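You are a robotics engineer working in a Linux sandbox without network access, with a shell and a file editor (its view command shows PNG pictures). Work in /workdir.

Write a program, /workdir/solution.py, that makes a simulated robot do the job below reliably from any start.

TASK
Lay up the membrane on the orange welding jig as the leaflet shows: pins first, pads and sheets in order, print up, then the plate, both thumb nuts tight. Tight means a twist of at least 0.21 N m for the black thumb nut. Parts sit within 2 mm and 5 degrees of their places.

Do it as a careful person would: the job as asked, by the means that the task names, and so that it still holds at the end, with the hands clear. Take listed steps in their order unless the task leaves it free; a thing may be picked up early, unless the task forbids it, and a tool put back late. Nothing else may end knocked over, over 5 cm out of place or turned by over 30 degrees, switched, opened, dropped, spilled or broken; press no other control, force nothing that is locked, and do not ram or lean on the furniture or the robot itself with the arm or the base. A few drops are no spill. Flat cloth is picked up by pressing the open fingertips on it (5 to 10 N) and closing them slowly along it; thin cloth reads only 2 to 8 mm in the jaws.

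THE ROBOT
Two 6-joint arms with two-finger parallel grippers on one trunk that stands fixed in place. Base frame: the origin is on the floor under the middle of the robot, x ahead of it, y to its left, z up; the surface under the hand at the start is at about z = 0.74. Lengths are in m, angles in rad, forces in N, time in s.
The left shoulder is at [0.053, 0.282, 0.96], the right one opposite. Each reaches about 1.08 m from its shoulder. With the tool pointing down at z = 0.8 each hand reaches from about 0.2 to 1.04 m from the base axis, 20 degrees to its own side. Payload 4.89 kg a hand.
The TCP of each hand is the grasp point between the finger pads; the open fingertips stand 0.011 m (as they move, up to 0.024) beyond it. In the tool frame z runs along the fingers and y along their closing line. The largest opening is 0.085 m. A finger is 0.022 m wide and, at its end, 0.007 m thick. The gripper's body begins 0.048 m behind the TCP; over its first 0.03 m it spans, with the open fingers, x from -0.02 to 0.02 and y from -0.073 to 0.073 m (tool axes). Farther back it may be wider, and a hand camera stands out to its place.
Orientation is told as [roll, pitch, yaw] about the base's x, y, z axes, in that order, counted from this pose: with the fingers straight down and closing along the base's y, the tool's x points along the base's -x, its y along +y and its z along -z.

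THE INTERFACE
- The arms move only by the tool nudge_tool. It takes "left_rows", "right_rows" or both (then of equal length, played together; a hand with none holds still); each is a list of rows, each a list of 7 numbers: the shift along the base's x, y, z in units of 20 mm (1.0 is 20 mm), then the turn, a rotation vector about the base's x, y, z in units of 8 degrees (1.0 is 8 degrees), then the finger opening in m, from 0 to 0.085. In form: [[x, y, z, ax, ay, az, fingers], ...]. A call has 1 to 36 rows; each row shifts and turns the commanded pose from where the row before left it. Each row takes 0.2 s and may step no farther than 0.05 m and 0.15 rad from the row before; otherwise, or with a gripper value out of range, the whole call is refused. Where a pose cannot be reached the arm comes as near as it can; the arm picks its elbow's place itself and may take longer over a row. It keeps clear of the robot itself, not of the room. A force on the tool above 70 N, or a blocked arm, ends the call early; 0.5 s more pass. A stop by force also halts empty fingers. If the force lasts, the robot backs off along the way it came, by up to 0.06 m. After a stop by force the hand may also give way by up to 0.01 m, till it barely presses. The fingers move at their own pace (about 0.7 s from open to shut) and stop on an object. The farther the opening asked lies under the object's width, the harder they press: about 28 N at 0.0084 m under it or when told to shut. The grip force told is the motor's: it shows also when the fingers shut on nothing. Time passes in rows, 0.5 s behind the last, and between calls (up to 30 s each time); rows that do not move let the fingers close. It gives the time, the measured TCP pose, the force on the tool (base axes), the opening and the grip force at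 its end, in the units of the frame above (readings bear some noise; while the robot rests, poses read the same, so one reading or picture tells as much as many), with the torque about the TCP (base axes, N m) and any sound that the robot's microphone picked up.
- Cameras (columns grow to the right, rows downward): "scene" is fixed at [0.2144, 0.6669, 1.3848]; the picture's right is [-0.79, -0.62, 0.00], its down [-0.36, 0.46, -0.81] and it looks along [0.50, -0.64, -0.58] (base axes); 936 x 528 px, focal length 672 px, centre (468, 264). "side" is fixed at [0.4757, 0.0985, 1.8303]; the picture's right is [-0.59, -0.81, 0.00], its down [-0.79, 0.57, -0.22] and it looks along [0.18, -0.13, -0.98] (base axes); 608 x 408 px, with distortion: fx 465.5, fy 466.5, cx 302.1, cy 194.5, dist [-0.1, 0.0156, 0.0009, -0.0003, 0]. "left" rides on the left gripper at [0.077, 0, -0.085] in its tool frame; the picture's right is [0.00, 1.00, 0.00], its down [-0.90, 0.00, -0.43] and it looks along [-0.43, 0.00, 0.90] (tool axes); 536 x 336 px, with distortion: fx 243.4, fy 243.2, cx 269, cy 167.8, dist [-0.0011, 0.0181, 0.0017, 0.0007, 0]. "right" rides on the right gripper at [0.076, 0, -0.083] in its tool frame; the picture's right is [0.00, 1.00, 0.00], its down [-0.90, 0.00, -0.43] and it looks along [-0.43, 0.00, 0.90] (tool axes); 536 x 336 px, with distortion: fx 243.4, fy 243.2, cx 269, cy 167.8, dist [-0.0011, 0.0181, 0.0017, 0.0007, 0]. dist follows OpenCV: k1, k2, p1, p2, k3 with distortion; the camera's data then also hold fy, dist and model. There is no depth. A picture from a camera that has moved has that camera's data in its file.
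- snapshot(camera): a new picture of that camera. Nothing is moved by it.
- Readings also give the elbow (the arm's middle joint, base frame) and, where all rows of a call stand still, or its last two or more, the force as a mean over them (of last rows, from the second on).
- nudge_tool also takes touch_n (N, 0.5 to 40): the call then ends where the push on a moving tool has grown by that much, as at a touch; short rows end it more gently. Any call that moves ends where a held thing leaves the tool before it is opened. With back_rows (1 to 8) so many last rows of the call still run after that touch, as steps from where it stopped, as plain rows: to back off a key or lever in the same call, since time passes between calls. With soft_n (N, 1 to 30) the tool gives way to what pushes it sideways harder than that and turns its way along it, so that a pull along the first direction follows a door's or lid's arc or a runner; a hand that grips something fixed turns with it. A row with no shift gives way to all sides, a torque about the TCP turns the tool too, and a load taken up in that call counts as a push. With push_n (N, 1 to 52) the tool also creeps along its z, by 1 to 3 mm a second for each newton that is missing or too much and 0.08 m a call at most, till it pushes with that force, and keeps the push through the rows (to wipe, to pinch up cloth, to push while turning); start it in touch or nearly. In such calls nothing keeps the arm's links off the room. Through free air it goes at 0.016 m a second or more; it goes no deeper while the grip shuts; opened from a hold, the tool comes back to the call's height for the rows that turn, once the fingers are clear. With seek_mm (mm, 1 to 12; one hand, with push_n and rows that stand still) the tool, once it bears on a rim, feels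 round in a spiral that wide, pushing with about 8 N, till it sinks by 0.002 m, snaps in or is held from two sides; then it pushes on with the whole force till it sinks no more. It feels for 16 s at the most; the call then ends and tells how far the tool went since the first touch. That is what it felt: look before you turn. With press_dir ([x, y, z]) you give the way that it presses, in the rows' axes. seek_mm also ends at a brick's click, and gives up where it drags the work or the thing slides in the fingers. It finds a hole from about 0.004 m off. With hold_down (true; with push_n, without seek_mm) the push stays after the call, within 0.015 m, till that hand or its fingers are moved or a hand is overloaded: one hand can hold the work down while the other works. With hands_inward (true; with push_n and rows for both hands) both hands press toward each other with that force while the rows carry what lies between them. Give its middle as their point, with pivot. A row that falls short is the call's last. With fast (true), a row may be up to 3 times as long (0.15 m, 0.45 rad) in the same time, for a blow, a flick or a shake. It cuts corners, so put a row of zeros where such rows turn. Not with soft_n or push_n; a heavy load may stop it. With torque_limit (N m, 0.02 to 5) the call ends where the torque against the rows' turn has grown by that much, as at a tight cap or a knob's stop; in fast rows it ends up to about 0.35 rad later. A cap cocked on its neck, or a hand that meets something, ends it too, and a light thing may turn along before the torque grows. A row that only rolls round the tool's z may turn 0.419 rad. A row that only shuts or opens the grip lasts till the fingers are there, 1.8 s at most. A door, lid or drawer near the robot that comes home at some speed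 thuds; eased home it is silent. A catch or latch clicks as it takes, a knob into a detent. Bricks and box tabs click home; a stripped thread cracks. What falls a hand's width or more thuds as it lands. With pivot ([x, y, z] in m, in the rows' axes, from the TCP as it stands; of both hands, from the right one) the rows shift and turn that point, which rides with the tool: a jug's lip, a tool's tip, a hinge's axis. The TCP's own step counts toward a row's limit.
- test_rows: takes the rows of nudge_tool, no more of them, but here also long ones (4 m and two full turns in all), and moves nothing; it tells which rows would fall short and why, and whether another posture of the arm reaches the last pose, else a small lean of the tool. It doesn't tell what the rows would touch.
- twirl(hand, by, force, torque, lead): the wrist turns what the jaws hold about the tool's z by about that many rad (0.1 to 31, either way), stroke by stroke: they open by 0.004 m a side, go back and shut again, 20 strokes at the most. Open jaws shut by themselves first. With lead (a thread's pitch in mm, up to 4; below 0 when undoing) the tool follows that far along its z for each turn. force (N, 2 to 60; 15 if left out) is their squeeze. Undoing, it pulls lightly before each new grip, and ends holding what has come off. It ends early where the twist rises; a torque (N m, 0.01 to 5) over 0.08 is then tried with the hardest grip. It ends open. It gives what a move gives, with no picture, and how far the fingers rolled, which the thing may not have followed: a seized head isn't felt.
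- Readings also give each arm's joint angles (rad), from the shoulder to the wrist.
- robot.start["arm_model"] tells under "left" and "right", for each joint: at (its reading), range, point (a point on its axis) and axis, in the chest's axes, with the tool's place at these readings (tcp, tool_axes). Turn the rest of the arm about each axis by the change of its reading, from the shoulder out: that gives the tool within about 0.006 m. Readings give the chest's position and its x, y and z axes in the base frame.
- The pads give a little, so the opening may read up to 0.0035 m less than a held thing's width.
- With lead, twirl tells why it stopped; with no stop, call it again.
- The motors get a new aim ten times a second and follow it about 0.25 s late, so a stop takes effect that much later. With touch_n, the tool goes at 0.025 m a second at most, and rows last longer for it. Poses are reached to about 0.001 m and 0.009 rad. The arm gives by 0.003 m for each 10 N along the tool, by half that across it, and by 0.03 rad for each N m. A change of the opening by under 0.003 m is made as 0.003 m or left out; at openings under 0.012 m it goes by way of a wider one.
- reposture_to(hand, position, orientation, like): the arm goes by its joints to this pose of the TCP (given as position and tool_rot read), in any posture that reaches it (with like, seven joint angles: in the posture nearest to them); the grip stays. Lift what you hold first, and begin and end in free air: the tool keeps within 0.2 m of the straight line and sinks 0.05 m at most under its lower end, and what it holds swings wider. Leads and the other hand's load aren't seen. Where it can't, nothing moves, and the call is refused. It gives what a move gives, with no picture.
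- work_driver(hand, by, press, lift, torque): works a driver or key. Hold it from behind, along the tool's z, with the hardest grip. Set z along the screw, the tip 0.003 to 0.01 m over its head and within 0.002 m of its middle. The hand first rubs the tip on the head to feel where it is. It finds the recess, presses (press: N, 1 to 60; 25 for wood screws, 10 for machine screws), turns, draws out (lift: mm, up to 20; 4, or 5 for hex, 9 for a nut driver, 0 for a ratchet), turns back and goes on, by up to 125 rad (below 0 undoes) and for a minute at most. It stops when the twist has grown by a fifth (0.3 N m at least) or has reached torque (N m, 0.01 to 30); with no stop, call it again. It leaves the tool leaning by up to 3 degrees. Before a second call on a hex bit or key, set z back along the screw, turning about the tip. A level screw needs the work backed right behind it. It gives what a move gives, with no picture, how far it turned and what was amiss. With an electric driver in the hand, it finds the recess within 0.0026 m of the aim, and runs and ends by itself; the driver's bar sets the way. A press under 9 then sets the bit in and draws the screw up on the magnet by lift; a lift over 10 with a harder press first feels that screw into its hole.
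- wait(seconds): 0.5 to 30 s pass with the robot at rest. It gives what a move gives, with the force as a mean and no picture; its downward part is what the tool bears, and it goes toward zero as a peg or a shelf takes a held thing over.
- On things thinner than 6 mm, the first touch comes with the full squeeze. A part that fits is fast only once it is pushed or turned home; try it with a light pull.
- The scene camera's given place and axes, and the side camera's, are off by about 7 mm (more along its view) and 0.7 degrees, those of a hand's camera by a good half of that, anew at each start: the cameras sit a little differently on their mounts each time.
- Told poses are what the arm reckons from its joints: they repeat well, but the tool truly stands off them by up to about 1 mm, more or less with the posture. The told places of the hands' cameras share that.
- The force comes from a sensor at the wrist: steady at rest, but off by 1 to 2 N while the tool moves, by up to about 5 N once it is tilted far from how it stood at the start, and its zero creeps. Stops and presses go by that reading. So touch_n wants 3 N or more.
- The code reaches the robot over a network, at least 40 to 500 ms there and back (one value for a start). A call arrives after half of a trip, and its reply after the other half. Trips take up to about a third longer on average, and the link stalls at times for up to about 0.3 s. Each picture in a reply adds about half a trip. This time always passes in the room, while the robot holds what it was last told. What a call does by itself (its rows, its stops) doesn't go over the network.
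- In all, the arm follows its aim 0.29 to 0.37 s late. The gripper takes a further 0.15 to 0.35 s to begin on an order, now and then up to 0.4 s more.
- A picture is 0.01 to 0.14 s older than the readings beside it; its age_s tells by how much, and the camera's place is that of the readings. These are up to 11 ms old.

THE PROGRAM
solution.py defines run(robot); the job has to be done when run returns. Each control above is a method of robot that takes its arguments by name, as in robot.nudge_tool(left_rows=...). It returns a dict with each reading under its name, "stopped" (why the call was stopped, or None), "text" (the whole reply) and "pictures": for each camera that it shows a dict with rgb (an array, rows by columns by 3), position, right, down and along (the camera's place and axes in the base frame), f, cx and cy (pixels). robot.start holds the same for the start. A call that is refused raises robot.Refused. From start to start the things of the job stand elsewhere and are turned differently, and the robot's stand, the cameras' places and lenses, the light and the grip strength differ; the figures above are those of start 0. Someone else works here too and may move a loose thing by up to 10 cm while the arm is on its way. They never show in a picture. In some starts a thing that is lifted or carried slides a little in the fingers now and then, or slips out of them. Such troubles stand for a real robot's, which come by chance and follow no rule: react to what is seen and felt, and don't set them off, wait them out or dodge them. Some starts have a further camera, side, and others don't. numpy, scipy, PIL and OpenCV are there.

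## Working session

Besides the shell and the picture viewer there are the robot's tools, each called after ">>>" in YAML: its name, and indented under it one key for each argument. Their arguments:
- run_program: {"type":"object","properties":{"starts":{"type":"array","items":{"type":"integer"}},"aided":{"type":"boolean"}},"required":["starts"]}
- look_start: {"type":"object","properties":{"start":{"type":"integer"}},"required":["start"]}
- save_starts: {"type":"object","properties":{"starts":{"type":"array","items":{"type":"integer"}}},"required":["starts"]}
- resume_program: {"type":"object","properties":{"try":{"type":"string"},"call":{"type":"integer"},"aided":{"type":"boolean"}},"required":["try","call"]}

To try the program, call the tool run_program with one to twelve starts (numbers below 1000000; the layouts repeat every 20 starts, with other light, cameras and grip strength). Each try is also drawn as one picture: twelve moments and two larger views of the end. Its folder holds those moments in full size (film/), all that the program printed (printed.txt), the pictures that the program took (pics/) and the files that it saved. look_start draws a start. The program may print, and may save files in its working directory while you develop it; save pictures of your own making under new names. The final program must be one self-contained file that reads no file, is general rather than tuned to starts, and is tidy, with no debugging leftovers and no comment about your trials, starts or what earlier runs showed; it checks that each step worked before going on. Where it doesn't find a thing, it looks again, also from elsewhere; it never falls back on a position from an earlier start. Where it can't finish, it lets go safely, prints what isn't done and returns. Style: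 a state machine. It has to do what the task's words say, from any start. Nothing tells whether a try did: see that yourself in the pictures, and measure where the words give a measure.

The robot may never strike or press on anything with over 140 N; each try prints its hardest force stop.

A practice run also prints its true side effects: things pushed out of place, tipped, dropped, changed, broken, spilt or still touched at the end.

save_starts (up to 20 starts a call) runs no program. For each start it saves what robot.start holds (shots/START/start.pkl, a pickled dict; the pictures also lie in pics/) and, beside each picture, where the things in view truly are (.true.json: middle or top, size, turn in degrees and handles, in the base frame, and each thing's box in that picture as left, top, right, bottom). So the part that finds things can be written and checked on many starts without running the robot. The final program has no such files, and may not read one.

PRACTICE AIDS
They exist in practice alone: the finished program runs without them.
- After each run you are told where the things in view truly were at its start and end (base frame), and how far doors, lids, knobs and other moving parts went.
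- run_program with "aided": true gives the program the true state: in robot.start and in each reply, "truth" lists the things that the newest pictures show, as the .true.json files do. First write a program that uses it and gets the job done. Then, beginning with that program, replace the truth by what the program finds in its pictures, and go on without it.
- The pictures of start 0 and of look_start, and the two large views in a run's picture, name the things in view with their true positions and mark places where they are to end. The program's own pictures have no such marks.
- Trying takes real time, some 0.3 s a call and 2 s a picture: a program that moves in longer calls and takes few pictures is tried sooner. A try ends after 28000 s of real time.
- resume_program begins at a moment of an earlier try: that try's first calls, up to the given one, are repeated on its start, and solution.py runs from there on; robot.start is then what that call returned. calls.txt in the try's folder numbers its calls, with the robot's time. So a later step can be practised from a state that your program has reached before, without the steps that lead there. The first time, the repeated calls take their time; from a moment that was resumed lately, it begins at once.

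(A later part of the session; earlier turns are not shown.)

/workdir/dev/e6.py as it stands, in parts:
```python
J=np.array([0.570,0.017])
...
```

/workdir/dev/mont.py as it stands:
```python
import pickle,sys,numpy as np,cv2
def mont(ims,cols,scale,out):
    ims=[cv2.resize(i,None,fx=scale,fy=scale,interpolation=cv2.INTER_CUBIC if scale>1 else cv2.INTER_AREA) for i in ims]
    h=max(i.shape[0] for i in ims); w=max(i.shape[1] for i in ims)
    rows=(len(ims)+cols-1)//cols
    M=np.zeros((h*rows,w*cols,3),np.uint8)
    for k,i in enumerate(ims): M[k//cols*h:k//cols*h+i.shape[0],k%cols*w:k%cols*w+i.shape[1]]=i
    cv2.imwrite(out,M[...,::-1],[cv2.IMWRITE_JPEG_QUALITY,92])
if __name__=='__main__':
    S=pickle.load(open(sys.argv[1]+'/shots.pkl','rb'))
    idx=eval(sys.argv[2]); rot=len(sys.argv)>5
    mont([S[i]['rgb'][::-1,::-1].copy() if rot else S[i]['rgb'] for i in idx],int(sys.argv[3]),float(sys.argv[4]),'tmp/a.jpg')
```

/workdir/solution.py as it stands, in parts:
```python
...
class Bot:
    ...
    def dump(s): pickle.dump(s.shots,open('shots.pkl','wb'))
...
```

>>> resume_program:
  try: "007_start1"
  call: 212
  aided: true

```text
start 1: the program ran to its end; ended at 749 s after 58 calls; force stops 0; side effects: none; picture: runs/008_start1/film.png
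truly, at the start (base frame, m): silicone pad middle [0.632, 0.314, 0.769], turned -89.0 degrees; green circuit sheet middle [0.714, -0.278, 0.768], turned -91.0 degrees; yellow spacer sheet middle [0.714, 0.31, 0.768], turned -89.0 degrees; white circuit sheet middle [0.55, -0.276, 0.768], turned -91.0 degrees; blue face sheet middle [0.55, 0.312, 0.768], turned -89.0 degrees; silicone pad middle [0.632, -0.28, 0.769], turned -91.0 degrees; pressure plate middle [0.76, 0.015, 0.744], turned -92.0 degrees; register pin middle [0.68, 0.059, 0.758], turned -90.0 degrees; register pin middle [0.702, 0.025, 0.754], turned 26.0 degrees; register pin middle [0.488, -0.024, 0.754], turned -21.0 degrees; black thumb nut middle [0.805, 0.235, 0.749], turned 113.0 degrees; black thumb nut middle [0.399, -0.318, 0.749], turned -126.0 degrees; keycap middle [0.614, 0.522, 0.751], turned -91.0 degrees; keycap middle [0.567, 0.52, 0.751], turned -85.0 degrees; keycap middle [0.665, 0.523, 0.751], turned -88.0 degrees; keycap middle [0.713, 0.521, 0.751], turned -88.0 degrees
truly, at the end (base frame, m): silicone pad middle [0.57, 0.017, 0.776], turned -90.0 degrees; green circuit sheet middle [0.57, 0.017, 0.771], turned -90.0 degrees; yellow spacer sheet middle [0.57, 0.017, 0.772], turned -90.0 degrees; white circuit sheet middle [0.57, 0.017, 0.773], turned -90.0 degrees; blue face sheet middle [0.57, 0.017, 0.774], turned -90.0 degrees; silicone pad middle [0.57, 0.017, 0.769], turned -90.0 degrees; pressure plate middle [0.57, 0.017, 0.782], turned -90.0 degrees; register pin middle [0.582, 0.099, 0.77], turned -91.0 degrees; register pin middle [0.558, 0.099, 0.77], turned 30.0 degrees; register pin middle [0.57, -0.065, 0.77], turned -21.0 degrees; black thumb nut middle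 [0.57, 0.125, 0.794], turned 85.0 degrees; black thumb nut middle [0.57, -0.091, 0.794], turned -163.0 degrees; keycap middle [0.567, 0.52, 0.751], turned -85.0 degrees; keycap middle [0.614, 0.522, 0.751], turned -91.0 degrees; keycap middle [0.665, 0.523, 0.751], turned -88.0 degrees; keycap middle [0.565, 0.574, 0.751], turned -91.0 degrees
0 [0.5702, 0.1254, 0.8159] [-0.002, 0.002, -2.953] F [0.0, -1.6, 0.3] T [0.23, 0.0, 0.02] w 0.044 0.0 fingers rolled: 15.708 strokes: 6
   >> ['fingers rolled: 15.708', 'strokes: 6'] {'fingers rolled': 15.708, 'strokes': 6}
[([0.57, 0.125, 0.795], 29.0, 0, [0.787, 0.804]), ([0.399, -0.318, 0.749], -126.0, 0, [0.74, 0.757])]
twirl 551.7 [0.57, 0.1255, 0.8151] [-0.009, -0.007, -0.859] F [0.5, -0.6, 0.3] T [0.06, 0.08, 0.02] w 0.044 0.0 fingers rolled: 4.869 strokes: 4 stopped: the twist at the wrist rose to the torque asked for
   >> ['fingers rolled: 4.869', 'strokes: 4', 'stopped: the twist at the wrist rose to the torque asked for'] {'fingers rolled': 4.869, 'strokes': 4}
[([0.57, 0.125, 0.794], 85.0, 0, [0.786, 0.803]), ([0.399, -0.318, 0.749], -126.0, 0, [0.74, 0.757])]
grip 574.8 [0.3984, -0.3179, 0.7682] [0.004, 0.005, 1.576] F [0.2, 0.2, 0.6] T [0.03, -0.01, -0.03] w 0.0295 23.8
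[([0.57, 0.125, 0.794], 85.0, 0, [0.786, 0.803]), ([0.57, -0.09, 0.813], -126.0, 0, [0.804, 0.821])]
on 584.8 [0.5698, -0.0911, 0.8215] [0.0, 0.002, 1.569] F [0.9, 0.2, 0.9] T [-0.01, 0.04, -0.04] w 0.0295 23.2 stopped in row 8 (right hand): the force on the tool changed by as much as was asked; the commanded pose now lies on the row's line, as far along as t
[([0.57, 0.125, 0.794], 85.0, 0, [0.786, 0.803]), ([0.57, -0.091, 0.802], -127.0, 0, [0.793, 0.81])]
twirl 652.2 [0.5696, -0.091, 0.8188] [-0.007, -0.007, -2.264] F [0.0, 0.3, 0.3] T [-0.01, -0.03, -0.02] w 0.0444 0.0 fingers rolled: 19.548 strokes: 7
   >> ['fingers rolled: 19.548', 'strokes: 7'] {'fingers rolled': 19.548, 'strokes': 7}
[([0.57, 0.125, 0.794], 85.0, 0, [0.786, 0.803]), ([0.57, -0.091, 0.798], -167.0, 0, [0.789, 0.807])]
twirl 717.8 [0.5699, -0.0906, 0.8171] [0.0, -0.006, -2.264] F [0.1, 0.1, 0.2] T [0.02, -0.04, -0.02] w 0.0444 0.1 fingers rolled: 15.708 strokes: 6
   >> ['fingers rolled: 15.708', 'strokes: 6'] {'fingers rolled': 15.708, 'strokes': 6}
[([0.57, 0.125, 0.794], 85.0, 0, [0.786, 0.803]), ([0.57, -0.091, 0.795], 12.0, 0, [0.786, 0.803])]
twirl 744.1 [0.5699, -0.0909, 0.8168] [-0.002, -0.004, -1.004] F [0.0, 0.1, 0.0] T [0.03, -0.03, -0.01] w 0.044 0.0 fingers rolled: 2.234 strokes: 3 stopped: the twist at the wrist rose to the torque asked for
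   >> ['fingers rolled: 2.234', 'strokes: 3', 'stopped: the twist at the wrist rose to the torque asked for'] {'fingers rolled': 2.234, 'strokes': 3}
[([0.57, 0.125, 0.794], 85.0, 0, [0.786, 0.803]), ([0.57, -0.091, 0.794], -163.0, 0, [0.786, 0.803])]
```

```bash
cd /workdir; d=$(ls -d runs/*|tail -1); cat $d/printed.txt | sed 's/the force on the tool changed by as much as was asked.*//' | cut -c1-600 | head -14; python3 dev/mont.py $d "range(0,8)" 4 0.8 r;
```

```text
grip 366.1 [0.8047, 0.2351, 0.7685] [-0.004, -0.005, -1.578] F [0.4, -1.3, 0.1] T [0.21, 0.06, 0.02] w 0.0295 22.9
[([0.57, 0.126, 0.812], 114.0, 0, [0.803, 0.82]), ([0.399, -0.318, 0.749], -126.0, 0, [0.74, 0.757])]
on 381.0 [0.5699, 0.1256, 0.8218] [0.0, -0.007, -1.569] F [0.8, -0.8, 0.7] T [0.09, 0.13, 0.01] w 0.0295 23.9 stopped in row 8 (left hand): 
[([0.57, 0.125, 0.802], 113.0, 0, [0.793, 0.81]), ([0.399, -0.318, 0.749], -126.0, 0, [0.74, 0.757])]
twirl 447.5 [0.5701, 0.1255, 0.8184] [0.005, 0.003, -2.958] F [0.4, -1.0, 0.1] T [0.13, 0.07, 0.01] w 0.0444 0.0 fingers rolled: 17.104 strokes: 6
   >> ['fingers rolled: 17.104', 'strokes: 6'] {'fingers rolled': 17.104, 'strokes': 6}
[([0.57, 0.125, 0.798], -148.0, 0, [0.79, 0.807]), ([0.399, -0.318, 0.749], -126.0, 0, [0.74, 0.757])]
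twirl 514.0 [0.5702, 0.1254, 0.8159] [-0.002, 0.002, -2.953] F [0.0, -1.6, 0.3] T [0.23, 0.0, 0.02] w 0.044 0.0 fingers rolled: 15.708 strokes: 6
   >> ['fingers rolled: 15.708', 'strokes: 6'] {'fingers rolled': 15.708, 'strokes': 6}
[([0.57, 0.125, 0.795], 29.0, 0, [0.787, 0.804]), ([0.399, -0.318, 0.749], -126.0, 0, [0.74, 0.757])]
twirl 551.7 [0.57, 0.1255, 0.8151] [-0.009, -0.007, -0.859] F [0.5, -0.6, 0.3] T [0.06, 0.08, 0.02] w 0.044 0.0 fingers rolled: 4.869 strokes: 4 stopped: the twist at the wrist rose to the torque asked for
   >> ['fingers rolled: 4.869', 'strokes: 4', 'stopped: the twist at the wrist rose to the torque asked for'] {'fingers rolled': 4.869, 'strokes': 4}
[([0.57, 0.125, 0.794], 85.0, 0, [0.786, 0.803]), ([0.399, -0.318, 0.749], -126.0, 0, [0.74, 0.757])]
grip 574.8 [0.3984, -0.3179, 0.7682] [0.004, 0.005, 1.576] F [0.2, 0.2, 0.6] T [0.03, -0.01, -0.03] w 0.0295 23.8
```

View /workdir/tmp/a.jpg

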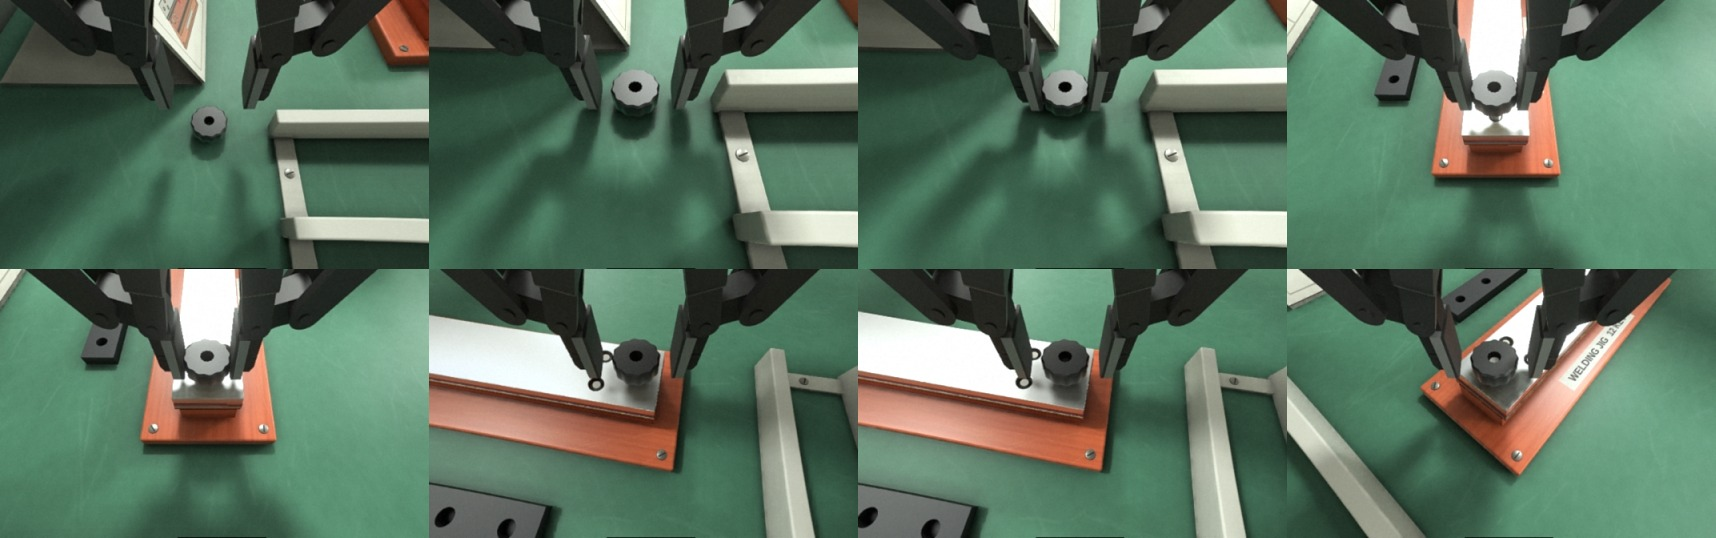

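```bash
cd /workdir; ls dev runs
python3 - <<'EOF'
from PIL import Image
import numpy as np
ims=[]
for s in (8,10):
    import json,glob
    for f in sorted(glob.glob(f'shots/{s}/pics/*.true.json')):
        for t in json.load(open(f))['things']:
            if 'pin' in t['name'] and t['tilt']>10 and 'box' in t:
                b=t['box']; cx=(b[0]+b[2])//2; cy=(b[1]+b[3])//2
                ims.append(Image.open(f.replace('.true.json','.png')).crop((cx-40,cy-30,cx+40,cy+30)).resize((320,240),Image.BICUBIC)); print(f,t['size'],t['yaw'])
W=Image.new('RGB',(320*4,240*2))
for i,m in enumerate(ims[:8]): W.paste(m,(i%4*320,i//4*240))
W.save('tmp/a.jpg')
EOF
```

```text
dev:
e1.py
e2.py
e3.py
e4.py
e5.py
e6.py
lib0.py
m1.py
m2.py
mont.py
vis0.py

runs:
002_start11
003_start1
004_start1
005_start1
006_start5
007_start1
008_start1
shots/8/pics/000_left.true.json [0.01, 0.01, 0.029] 93.0
shots/8/pics/000_right.true.json [0.01, 0.01, 0.029] 93.0
shots/8/pics/000_scene.true.json [0.01, 0.01, 0.029] 93.0
shots/8/pics/000_side.true.json [0.01, 0.01, 0.029] 93.0
shots/10/pics/000_left.true.json [0.01, 0.01, 0.029] 92.0
shots/10/pics/000_right.true.json [0.01, 0.01, 0.029] 92.0
shots/10/pics/000_scene.true.json [0.01, 0.01, 0.029] 92.0
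shots/10/pics/000_side.true.json [0.01, 0.01, 0.029] 92.0
```

View /workdir/tmp/a.jpg

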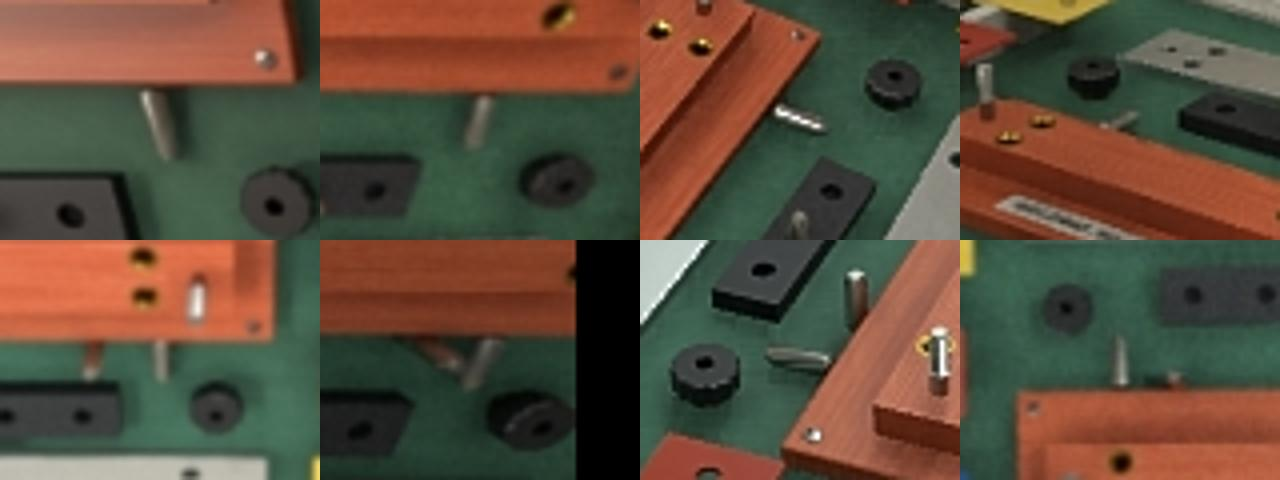

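```bash
cd /workdir; mkdir -p dev/src; cat > dev/src/a_head.py <<'EOF'
"""Lay up the membrane stack on the welding jig.

A state machine (class Job) finds the jig, calibrates both hand cameras on it, surveys the
bench and then works through the leaflet: three pins, pad, green, yellow, white and blue
sheet, pad, plate and two thumb nuts.  Lengths are in m, angles in rad, forces in N.
"""
from dataclasses import dataclass, field

import cv2
import numpy as np
from scipy import ndimage
from scipy.optimize import least_squares
from scipy.spatial.transform import Rotation

BENCH = 0.74                        # height of the bench as told; refined by touch

# The jig, in its own frame: origin on the bench under its middle, y along the bed.
BASE_SIZE = (0.110, 0.290, 0.012)
BED_SIZE = (0.044, 0.250, 0.028)
BUSHINGS = ((0.0, -0.082), (0.012, 0.082), (-0.012, 0.082))
STUDS = ((0.0, 0.108), (0.0, -0.108))
SCREWS = ((0.045, 0.135), (-0.045, 0.135), (0.045, -0.135), (-0.045, -0.135))
LABEL = (-0.040, 0.0, 0.016, 0.120)             # middle x, y and size
BUSHING_RADIUS, SCREW_RADIUS, STUD_TOP = 0.0072, 0.004, 0.059
PIN_SEAT = 0.016                                # height of a seated pin's foot

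# The parts.
PIN_LENGTH, PIN_WIDTH, PIN_TIP_RADIUS = 0.029, 0.010, 0.003
NUT_HEIGHT, NUT_WIDTH, NUT_BORE = 0.017, 0.030, 0.008
LAYER_WIDTH, LAYER_LENGTH = 0.050, 0.250
RACK_HEIGHT = 0.028
HOLDER_SIZE = (0.030, 0.126, 0.010)
LEAFLET_SIZE = (0.193, 0.420, 0.265)

UP = np.array([0.0, 0.0, 1.0])
FINGERS_DOWN = np.diag([-1.0, 1.0, -1.0])
WIDE_OPEN = 0.085


class Trouble(Exception):
    """A step did not work."""


# ---------------------------------------------------------------- geometry

def turn(vector):
    return Rotation.from_rotvec(vector).as_matrix()


def turn_vector(matrix):
    return Rotation.from_matrix(matrix).as_rotvec()


def unit(vector):
    return vector / np.linalg.norm(vector, axis=-1, keepdims=True)


def wrap(angle, period=2 * np.pi):
    return (angle + period / 2) % period - period / 2


class Pose:
    """A place p and axes R; calling it maps points from its own frame."""

    def __init__(self, p=(0, 0, 0), R=None):
        self.p = np.array(p, float)
        self.R = np.eye(3) if R is None else R

    @classmethod
    def flat(cls, x, y, z, yaw=0.0):
        return cls((x, y, z), turn(yaw * UP))

    def __call__(self, points):
        return np.asarray(points, float) @ self.R.T + self.p

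    def __mul__(self, other):
        return Pose(self(other.p), self.R @ other.R)

    def inverse(self):
        return Pose(-self.R.T @ self.p, self.R.T)

    def shifted(self, shift):
        return Pose(self.p + shift, self.R)

    def nudged(self, step):
        """Shifted by step[:3] and turned by step[3:], both in its own axes."""
        return self * Pose(step[:3], turn(step[3:6]))

    @property
    def yaw(self):
        return np.arctan2(-self.R[0, 1], self.R[1, 1])

    @property
    def tilt(self):
        return np.arccos(np.clip(self.R[2, 2], -1, 1))


def tool_axes(yaw, lean=(0.0, 0.0)):
    """Fingers down, turned by yaw, then leaned by a level rotation vector."""
    return turn([lean[0], lean[1], 0.0]) @ turn(yaw * UP) @ FINGERS_DOWN


def split_axes(R):
    """The inverse of tool_axes: [yaw, lean x, lean y]."""
    axis = np.cross(-UP, R[:, 2])
    sine = np.linalg.norm(axis)
    lean = axis * (np.arctan2(sine, -R[2, 2]) / sine) if sine > 1e-9 else np.zeros(3)
    return np.array([Pose(R=turn(-lean) @ R).yaw, lean[0], lean[1]])


def corners(x, y, z):
    return np.array([(a, b, c) for a in x for b in y for c in z], float)


def fingertip(opening):
    """How far the fingertips stand beyond the TCP."""
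    return np.interp(opening, [0.01, 0.02, 0.03, 0.05, 0.066, 0.085],
                     [0.0243, 0.0241, 0.0237, 0.0211, 0.0172, 0.011])


def hand_pieces(opening):
    """The gripper as convex pieces in the tool frame, each given by 8 corners."""
    tip, y = fingertip(opening), opening / 2

    def piece(near, far):
        return np.vstack([corners((-x, x), ys, (z,)) for x, ys, z in (near, far)])

    finger = [piece((0.011, (y, y + 0.007), tip), (0.011, (y, y + 0.008), tip - 0.038)),
              piece((0.008, (y, y + 0.011), tip - 0.007), (0.008, (y, y + 0.018), tip - 0.036)),
              piece((0.015, (y + 0.002, y + 0.018), tip - 0.036),
                    (0.020, (0.6 * y, y + 0.036), tip - 0.062)),
              piece((0.020, (0.6 * y, y + 0.036), tip - 0.062), (0.020, (0.0, 0.070), -0.078))]
    palm = piece((0.020, (-0.03, 0.03), -0.048), (0.038, (-0.04, 0.04), -0.078))
    return finger + [p * (1, -1, 1) for p in finger] + [palm]
EOF
cat > dev/src/b_view.py <<'EOF'


# ---------------------------------------------------------------- pictures

class View:
    """A picture from a hand camera, with the correction of that camera's mounting."""

    def __init__(self, picture, tool, opening, mounting):
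        self.rgb = picture['rgb'].astype(np.float32)
        u, _, vt = np.linalg.svd(np.array([picture[k] for k in ('right', 'down', 'along')]).T)
        self.told = Pose(picture['position'], u @ vt)
        self.focal = np.array([picture['f'], picture.get('fy', picture['f'])])
        self.centre = np.array([picture['cx'], picture['cy']])
        self.dist = np.array(picture.get('dist', np.zeros(5)), float)
        self.tool, self.opening = tool, opening
        self.remount(mounting)

    def remount(self, mounting):
        self.camera = self.told.nudged(mounting)
        hidden = np.zeros(self.rgb.shape[:2], np.uint8)
        for piece in hand_pieces(self.opening):
            self.cover(hidden, self.tool(piece))
        hidden[:3] = hidden[-1:] = hidden[:, :1] = hidden[:, -1:] = 1
        self.clear = 1.0 - cv2.dilate(hidden, np.ones((5, 5), np.uint8)).astype(np.float32)

    def project(self, points, camera=None):
        camera = camera or self.camera
        q = (np.asarray(points, float) - camera.p) @ camera.R
        depth = np.maximum(q[..., 2], 1e-3)
        x, y = np.clip(q[..., 0] / depth, -9, 9), np.clip(q[..., 1] / depth, -9, 9)
        r2 = np.minimum(x * x + y * y, 2.0)
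        k1, k2, p1, p2, k3 = self.dist
        gain = 1 + r2 * (k1 + r2 * (k2 + r2 * k3))
        return self.centre + self.focal * np.stack(
            [x * gain + 2 * p1 * x * y + p2 * (r2 + 2 * x * x),
             y * gain + 2 * p2 * x * y + p1 * (r2 + 2 * y * y)], -1)

    def cover(self, mask, points):
        """Paint the outline of a convex solid into a mask of this picture."""
        hull = cv2.convexHull(np.round(self.project(points)).astype(np.int32))
        cv2.fillConvexPoly(mask, hull, 1)

    @staticmethod
    def sample(image, pixels):
        """Values of an image at a two-dimensional array of pixel places."""
        pixels = pixels.astype(np.float32)
        return cv2.remap(image, pixels[..., 0], pixels[..., 1], cv2.INTER_LINEAR)
EOF
cat > dev/src/f_arm.py <<'EOF'


# ---------------------------------------------------------------- the arms

class Link:
    """Calls the robot and keeps its latest readings."""

    def __init__(self, robot):
        self.robot = robot
        self.reply = robot.start

    def call(self, control, **arguments):
        try:
            reply = getattr(self.robot, control)(**arguments)
        except self.robot.Refused as refusal:
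            raise Trouble(f'{control} was refused: {refusal}')
        if 'time_s' in reply:
            self.reply = reply
        return reply


class Arm:
    """One arm: its commanded pose (aim), its readings and its camera."""

    def __init__(self, link, name):
        self.link, self.name = link, name
        self.side = 1 if name == 'left' else -1
        self.aim = self.pose
        self.opening = min(self.width, WIDE_OPEN)
        self.mounting = np.zeros(6)
        start = link.robot.start
        model = start['arm_model'][name]
        point, across = np.array(model['point']), np.array(model['axis'][1])
        in_plane = point - np.outer(point @ across, across)
        self.shoulder = np.array(start['chest position']) + point[0]
        self.stretch = sum(np.linalg.norm(in_plane[a] - in_plane[b]) for a, b in ((3, 1), (4, 3)))
        self.offset = (point[6] - point[0]) @ across
        self.wrist = np.linalg.norm(point[6] - point[5])
        self.hand = np.linalg.norm(model['tcp'] - point[5] - self.wrist * unit(point[6] - point[5]))

    def reading(self, what):
        return np.array(self.link.reply[f'{self.name}_{what}'], float)

    @property
    def pose(self):
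        R = Rotation.from_euler('xyz', self.reading('tool_rot')).as_matrix() @ FINGERS_DOWN
        return Pose(self.reading('position'), R)

    @property
    def width(self):
        return float(self.reading('gripper_width'))

    def spare_reach(self, pose):
        """How much farther the elbow could stretch with the tool at this pose."""
        wrist = pose.p - self.hand * pose.R[:, 2] - self.shoulder
        radius = max(np.hypot(*wrist[:2]), abs(self.offset) + 1e-3)
        heading = np.arctan2(wrist[1], wrist[0]) - np.arcsin(self.offset / radius)
        across = np.array([-np.sin(heading), np.cos(heading), 0.0])
        forearm_end = wrist - self.offset * across - self.wrist * unit(np.cross(pose.R[:, 2], across))
        return self.stretch - np.linalg.norm(forearm_end)

    def outward(self, point):
        """The level axis about which the tool leans to reach farther toward a point."""
        return np.cross(unit((point - self.shoulder) * (1, 1, 0)), UP)

    def angles(self, R):
        """Yaw and lean, with the yaw inside the range of the wrist."""
        angles = split_axes(R)
        middle = -0.45 * self.side
        angles[0] = middle + wrap(angles[0] - middle)
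        return angles

    def move(self, *poses, opening=None, step=0.04, rest=0, **options):
        """Go through poses in straight lines; returns why it was stopped, or None."""
        if opening is not None:
            self.opening = float(np.clip(opening, 0.0, WIDE_OPEN))
        path = [self.aim]
        for goal in poses:
            start = path[-1]
            a, b = self.angles(start.R), self.angles(goal.R)
            count = int(np.ceil(max(np.linalg.norm(goal.p - start.p) / step,
                                    (abs(b[0] - a[0]) + np.linalg.norm(b[1:] - a[1:])) / 0.145, 1)))
            for share in np.arange(1, count + 1) / count:
                angles = a + share * (b - a)
                path.append(Pose(start.p + share * (goal.p - start.p),
                                 tool_axes(angles[0], angles[1:])))
        path += [path[-1]] * rest
        for first in range(0, len(path) - 1, 36):
            part = path[first:first + 37]
            rows = [[*((b.p - a.p) / 0.02).tolist(),
                     *(turn_vector(b.R @ a.R.T) / np.radians(8)).tolist(), self.opening]
                    for a, b in zip(part, part[1:])]
            stopped = self.link.call('nudge_tool', **{f'{self.name}_rows': rows}, **options)['stopped']
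            self.aim = self.pose if stopped else part[-1]
            if stopped:
                return stopped
        return None

    def jaws(self, opening):
        return self.move(opening=opening, rest=3)

    def look(self):
        picture = self.link.call('snapshot', camera=self.name)['pictures'][self.name]
        return View(picture, self.pose, self.width, self.mounting)
EOF
cat > dev/collect1.py <<'EOF'

import pickle
def run(robot):
    link=Link(robot); L,Rr=Arm(link,'left'),Arm(link,'right')
    shots=[]
    def snap(a,tag):
        o=link.call('snapshot',camera=a.name); p=dict(o['pictures'][a.name])
        p['rgb']=cv2.imencode('.png',p['rgb'])[1]
        shots.append(dict(pic=p,tag=tag,hand=a.name,tool=(a.pose.p,a.pose.R),w=a.width,truth=o.get('truth'),t=link.reply['time_s']))
    def lean(a,p,yaw,base=(0,0)):
        for l in np.arange(0,1.0,0.05):
            P=Pose(p,turn(a.outward(np.array(p))*l)@tool_axes(yaw,base))
            if a.spare_reach(P)>0.012: break
        return P
    def go(a,P):
        s=a.move(P,step=0.05,rest=1)
        e=np.linalg.norm(a.pose.p-P.p)
        if s or e>0.003: print('ERR',a.name,P.p,e,s)
    print(L.shoulder,L.stretch,L.offset,L.wrist,L.hand,Rr.offset)
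    for a in (L,Rr): go(a,Pose([0.56,0.22*a.side,1.02],tool_axes(0))); snap(a,'first')
    T=[t for s in shots for t in s['truth']]+robot.start['truth']
    b=[t for t in T if 'blue' in t['name']][0]['centre']
    J=np.array([b[0]+0.02,b[1]-0.295,0.74])
    for a,o in ((L,Rr),(Rr,L)):
        s=a.side
        go(o,Pose([0.48,-0.42*s+J[1],0.98],tool_axes(0)))
        for p,yaw in (((0.0,0,0.135),0),((0,-0.07*s,0.125),s*np.pi/2),((0,0.0,0.16),-s*0.8),((0,0.07*s,0.125),-s*np.pi/2),((0,0.10*s,0.095),-s*np.pi/2)):
            go(a,lean(a,J+p,yaw)); snap(a,'cal')
        go(a,lean(a,J+(0,0.09*s,0.2),0))
        for x,y,z,pitch in ((-0.15,0.09,0.2,0),(0.0,0.09,0.2,0),(0.14,0.09,0.19,0),(0.22,0.3,0.2,-0.3),(0.14,0.3,0.19,0),(0.0,0.3,0.2,0),(-0.15,0.3,0.2,0)):
            go(a,lean(a,J+(x,y*s,z),0,(0,pitch))); snap(a,'survey')
    pickle.dump(dict(J=J,shots=shots),open('data.pkl','wb'))
EOF
cat dev/src/a_head.py dev/src/b_view.py dev/src/f_arm.py dev/collect1.py > solution.py; python3 -c "import solution"; df -h /workdir | tail -1
```

```text
/dev/vda        252G  1.6G   80G   2% /
```

>>> run_program:
  starts: [25,36,28,30]
  aided: true

```text
start 25: the program ran to its end; ended at 64 s after 56 calls; force stops 0; side effects: none; picture: runs/009_start25/film.png
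truly, at the start (base frame, m): silicone pad middle [0.782, 0.364, 0.769], turned -89.0 degrees; green circuit sheet middle [0.864, -0.228, 0.768], turned -91.0 degrees; yellow spacer sheet middle [0.864, 0.36, 0.768], turned -89.0 degrees; white circuit sheet middle [0.7, -0.226, 0.768], turned -91.0 degrees; blue face sheet middle [0.7, 0.362, 0.768], turned -89.0 degrees; silicone pad middle [0.782, -0.23, 0.769], turned -91.0 degrees; pressure plate middle [0.887, 0.054, 0.744], turned -84.0 degrees; register pin middle [0.807, 0.182, 0.754], turned 176.0 degrees; register pin middle [0.782, 0.084, 0.754], turned 83.0 degrees; register pin middle [0.786, 0.029, 0.754], turned -56.0 degrees; black thumb nut middle [1.097, 0.223, 0.749], turned 18.0 degrees; black thumb nut middle [0.579, -0.139, 0.749], turned 151.0 degrees; keycap middle [0.717, 0.57, 0.751], turned -85.0 degrees; keycap middle [0.764, 0.572, 0.751], turned -91.0 degrees
truly, at the end (base frame, m): silicone pad middle [0.782, 0.364, 0.769], turned -89.0 degrees; green circuit sheet middle [0.864, -0.228, 0.768], turned -91.0 degrees; yellow spacer sheet middle [0.864, 0.36, 0.768], turned -89.0 degrees; white circuit sheet middle [0.7, -0.226, 0.768], turned -91.0 degrees; blue face sheet middle [0.7, 0.362, 0.768], turned -89.0 degrees; silicone pad middle [0.782, -0.23, 0.769], turned -91.0 degrees; pressure plate middle [0.887, 0.054, 0.744], turned -84.0 degrees; register pin middle [0.807, 0.182, 0.754], turned 176.0 degrees; register pin middle [0.782, 0.084, 0.754], turned 83.0 degrees; register pin middle [0.786, 0.029, 0.754], turned -56.0 degrees; black thumb nut middle [1.097, 0.223, 0.749], turned 18.0 degrees; black thumb nut middle [0.579, -0.139, 0.749], turned 151.0 degrees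; keycap middle [0.717, 0.57, 0.751], turned -85.0 degrees; keycap middle [0.715, 0.624, 0.751], turned -91.0 degrees; keycap middle [0.764, 0.572, 0.751], turned -91.0 degrees; keycap middle [0.715, 0.674, 0.751], turned -93.0 degrees
[0.0598 0.4201 0.96  ] 0.8170848198151754 -0.13396909999999998 0.14137446728458433 0.14200003521126325 0.1339574

start 36: the program ran to its end; ended at 82 s after 56 calls; force stops 0; side effects: none; picture: runs/009_start36/film.png
truly, at the start (base frame, m): silicone pad middle [0.732, 0.414, 0.769], turned -89.0 degrees; green circuit sheet middle [0.814, -0.178, 0.768], turned -91.0 degrees; yellow spacer sheet middle [0.814, 0.41, 0.768], turned -89.0 degrees; white circuit sheet middle [0.65, -0.176, 0.768], turned -91.0 degrees; blue face sheet middle [0.65, 0.412, 0.768], turned -89.0 degrees; silicone pad middle [0.732, -0.18, 0.769], turned -91.0 degrees; pressure plate middle [0.86, 0.106, 0.744], turned -86.0 degrees; register pin middle [0.775, 0.205, 0.754], turned 169.0 degrees; register pin middle [0.78, 0.117, 0.758], turned -90.0 degrees; register pin middle [0.78, 0.075, 0.758], turned -90.0 degrees; black thumb nut middle [0.732, 0.459, 0.749], turned 87.0 degrees; black thumb nut middle [0.786, 0.014, 0.749], turned -79.0 degrees; keycap middle [0.667, 0.62, 0.751], turned -85.0 degrees
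truly, at the end (base frame, m): silicone pad middle [0.732, 0.414, 0.769], turned -89.0 degrees; green circuit sheet middle [0.814, -0.178, 0.768], turned -91.0 degrees; yellow spacer sheet middle [0.814, 0.41, 0.768], turned -89.0 degrees; white circuit sheet middle [0.65, -0.176, 0.768], turned -91.0 degrees; blue face sheet middle [0.65, 0.412, 0.768], turned -89.0 degrees; silicone pad middle [0.732, -0.18, 0.769], turned -91.0 degrees; pressure plate middle [0.86, 0.106, 0.744], turned -86.0 degrees; register pin middle [0.775, 0.205, 0.754], turned 169.0 degrees; register pin middle [0.78, 0.117, 0.758], turned -90.0 degrees; register pin middle [0.78, 0.075, 0.758], turned -90.0 degrees; black thumb nut middle [0.732, 0.459, 0.749], turned 87.0 degrees; black thumb nut middle [0.786, 0.014, 0.749], turned -79.0 degrees; keycap middle [0.667, 0.62, 0.751], turned -85.0 degrees; keycap middle [0.665, 0.674, 0.751], turned -91.0 degrees; keycap middle [0.714, 0.622, 0.751], turned -91.0 degrees; keycap middle [0.665, 0.724, 0.751], turned -93.0 degrees
[0.0601 0.4201 0.9598] 0.8169369590702065 -0.13411604 0.14146144351023712 0.14200045774574108 0.1340007

start 28: the program ran to its end; ended at 90 s after 56 calls; force stops 0; side effects: none; picture: runs/009_start28/film.png
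truly, at the start (base frame, m): silicone pad middle [0.682, 0.264, 0.769], turned -89.0 degrees; green circuit sheet middle [0.764, -0.328, 0.768], turned -91.0 degrees; yellow spacer sheet middle [0.764, 0.26, 0.768], turned -89.0 degrees; white circuit sheet middle [0.6, -0.326, 0.768], turned -91.0 degrees; blue face sheet middle [0.6, 0.262, 0.768], turned -89.0 degrees; silicone pad middle [0.682, -0.33, 0.769], turned -91.0 degrees; pressure plate middle [0.79, -0.014, 0.744], turned -87.0 degrees; register pin middle [0.693, 0.052, 0.745], turned 93.0 degrees; register pin middle [0.73, -0.033, 0.758], turned -90.0 degrees; register pin middle [0.73, -0.075, 0.758], turned -90.0 degrees; black thumb nut middle [0.723, 0.097, 0.749], turned -99.0 degrees; black thumb nut middle [0.486, -0.292, 0.749], turned -158.0 degrees; keycap middle [0.617, 0.47, 0.751], turned -85.0 degrees
truly, at the end (base frame, m): silicone pad middle [0.682, 0.264, 0.769], turned -89.0 degrees; green circuit sheet middle [0.764, -0.328, 0.768], turned -91.0 degrees; yellow spacer sheet middle [0.764, 0.26, 0.768], turned -89.0 degrees; white circuit sheet middle [0.6, -0.326, 0.768], turned -91.0 degrees; blue face sheet middle [0.6, 0.262, 0.768], turned -89.0 degrees; silicone pad middle [0.682, -0.33, 0.769], turned -91.0 degrees; pressure plate middle [0.79, -0.014, 0.744], turned -87.0 degrees; register pin middle [0.693, 0.052, 0.745], turned 93.0 degrees; register pin middle [0.73, -0.033, 0.758], turned -90.0 degrees; register pin middle [0.73, -0.075, 0.758], turned -90.0 degrees; black thumb nut middle [0.723, 0.097, 0.749], turned -99.0 degrees; black thumb nut middle [0.486, -0.292, 0.749], turned -158.0 degrees; keycap middle [0.617, 0.47, 0.751], turned -85.0 degrees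; keycap middle [0.615, 0.524, 0.751], turned -91.0 degrees; keycap middle [0.664, 0.472, 0.751], turned -91.0 degrees; keycap middle [0.666, 0.523, 0.751], turned -94.0 degrees
[0.0602 0.42   0.96  ] 0.8169562846880281 -0.13401705999999994 0.14143327048470594 0.14200000000000002 0.13404685

start 30: the program ran to its end; ended at 75 s after 56 calls; force stops 0; side effects: none; picture: runs/009_start30/film.png
truly, at the start (base frame, m): silicone pad middle [0.832, 0.414, 0.769], turned -89.0 degrees; green circuit sheet middle [0.914, -0.178, 0.768], turned -91.0 degrees; yellow spacer sheet middle [0.914, 0.41, 0.768], turned -89.0 degrees; white circuit sheet middle [0.75, -0.176, 0.768], turned -91.0 degrees; blue face sheet middle [0.75, 0.412, 0.768], turned -89.0 degrees; silicone pad middle [0.832, -0.18, 0.769], turned -91.0 degrees; pressure plate middle [0.94, 0.135, 0.744], turned -90.0 degrees; register pin middle [0.843, 0.203, 0.745], turned 92.0 degrees; register pin middle [0.831, 0.169, 0.754], turned -4.0 degrees; register pin middle [0.837, 0.055, 0.754], turned 57.0 degrees; black thumb nut middle [0.872, 0.232, 0.749], turned 83.0 degrees; black thumb nut middle [0.842, -0.003, 0.749], turned 75.0 degrees; keycap middle [0.767, 0.62, 0.751], turned -85.0 degrees
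truly, at the end (base frame, m): silicone pad middle [0.832, 0.414, 0.769], turned -89.0 degrees; green circuit sheet middle [0.914, -0.178, 0.768], turned -91.0 degrees; yellow spacer sheet middle [0.914, 0.41, 0.768], turned -89.0 degrees; white circuit sheet middle [0.75, -0.176, 0.768], turned -91.0 degrees; blue face sheet middle [0.75, 0.412, 0.768], turned -89.0 degrees; silicone pad middle [0.832, -0.18, 0.769], turned -91.0 degrees; pressure plate middle [0.94, 0.135, 0.744], turned -90.0 degrees; register pin middle [0.843, 0.203, 0.745], turned 92.0 degrees; register pin middle [0.831, 0.169, 0.754], turned -4.0 degrees; register pin middle [0.837, 0.055, 0.754], turned 57.0 degrees; black thumb nut middle [0.872, 0.232, 0.749], turned 83.0 degrees; black thumb nut middle [0.842, -0.003, 0.749], turned 75.0 degrees; keycap middle [0.767, 0.62, 0.751], turned -85.0 degrees; keycap middle [0.765, 0.674, 0.751], turned -91.0 degrees; keycap middle [0.765, 0.724, 0.751], turned -93.0 degrees; keycap middle [0.814, 0.622, 0.751], turned -91.0 degrees
[0.06   0.4201 0.96  ] 0.8170224115482146 -0.13404881999999996 0.14143185638320666 0.14210003518648404 0.13408563999999998
ERR right [0.77  0.187 0.865] 0.030576788582190914 None
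ERR right [0.77  0.117 0.9  ] 0.030618131882921902 None
ERR right [0.77  0.047 0.865] 0.030822556675266243 None
ERR right [0.77  0.017 0.835] 0.0305944439400359 None
ERR right [0.77  0.027 0.94 ] 0.03065762547882665 None
ERR right [0.62  0.027 0.94 ] 0.030943012135214 None
ERR right [0.77  0.027 0.94 ] 0.031068633700245027 None
ERR right [0.91  0.027 0.93 ] 0.04422601044634259 None
ERR right [ 0.99  -0.183  0.94 ] 0.04434207933780286 None
ERR right [ 0.91  -0.183  0.93 ] 0.04447774724511126 None
ERR right [ 0.77  -0.183  0.94 ] 0.0447106251354195 None
ERR right [ 0.62  -0.183  0.94 ] 0.04437668306667365 None
```

```bash
cd /workdir; ls runs | tail -4; du -sh runs
```

```text
009_start25
009_start28
009_start30
009_start36
188M	runs
```

```bash
cd /workdir; python3 - <<'EOF'
s=open('dev/src/f_arm.py').read()
old=s[s.index("        self.wrist = np.linalg.norm(point[6] - point[5])"):s.index("    def reading")]
s=s.replace(old,"""        self.hand = (model['tcp'] - point[5]) @ model['tool_axes'][2]
        self.wrist = np.sqrt(np.sum((model['tcp'] - point[5]) ** 2) - self.hand ** 2)

""")
open('dev/src/f_arm.py','w').write(s)
s=open('dev/collect1.py').read()
s=s.replace("    print(L.shoulder,L.stretch,L.offset,L.wrist,L.hand,Rr.offset)\n","")
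s=s.replace("print('ERR',a.name,P.p,e,s)","print('ERR',a.name,P.p,e,s,a.spare_reach(P),link.reply['text'][-200:]); a.aim=a.pose")
open('dev/collect1.py','w').write(s)
EOF
cat dev/src/a_head.py dev/src/b_view.py dev/src/f_arm.py dev/collect1.py > solution.py; python3 - <<'EOF'
import sys; sys.path.insert(0,'/workdir')
import solution as S, pickle, numpy as np
class Rb: start=pickle.load(open('/workdir/shots/5/start.pkl','rb'))
a=S.Arm(S.Link(Rb),'left'); print(a.hand,a.wrist,a.stretch,a.offset)
for x,p in ((1.0,0),(1.04,0),(1.04,-0.2),(1.097,-0.4),(1.097,-0.6)): print(x,p,a.spare_reach(S.Pose([x,0.22,0.77],S.tool_axes(-1.57,(0,p)))))
EOF
```

```text
0.24202622 0.10007461632457867 0.8170883800407794 -0.13433408000000002
1.0 0 -0.03583385714028542
1.04 0 -0.07529502371908314
1.04 -0.2 -0.028690147611619365
1.097 -0.4 -0.04484975033732419
1.097 -0.6 -0.013813314049605285
```

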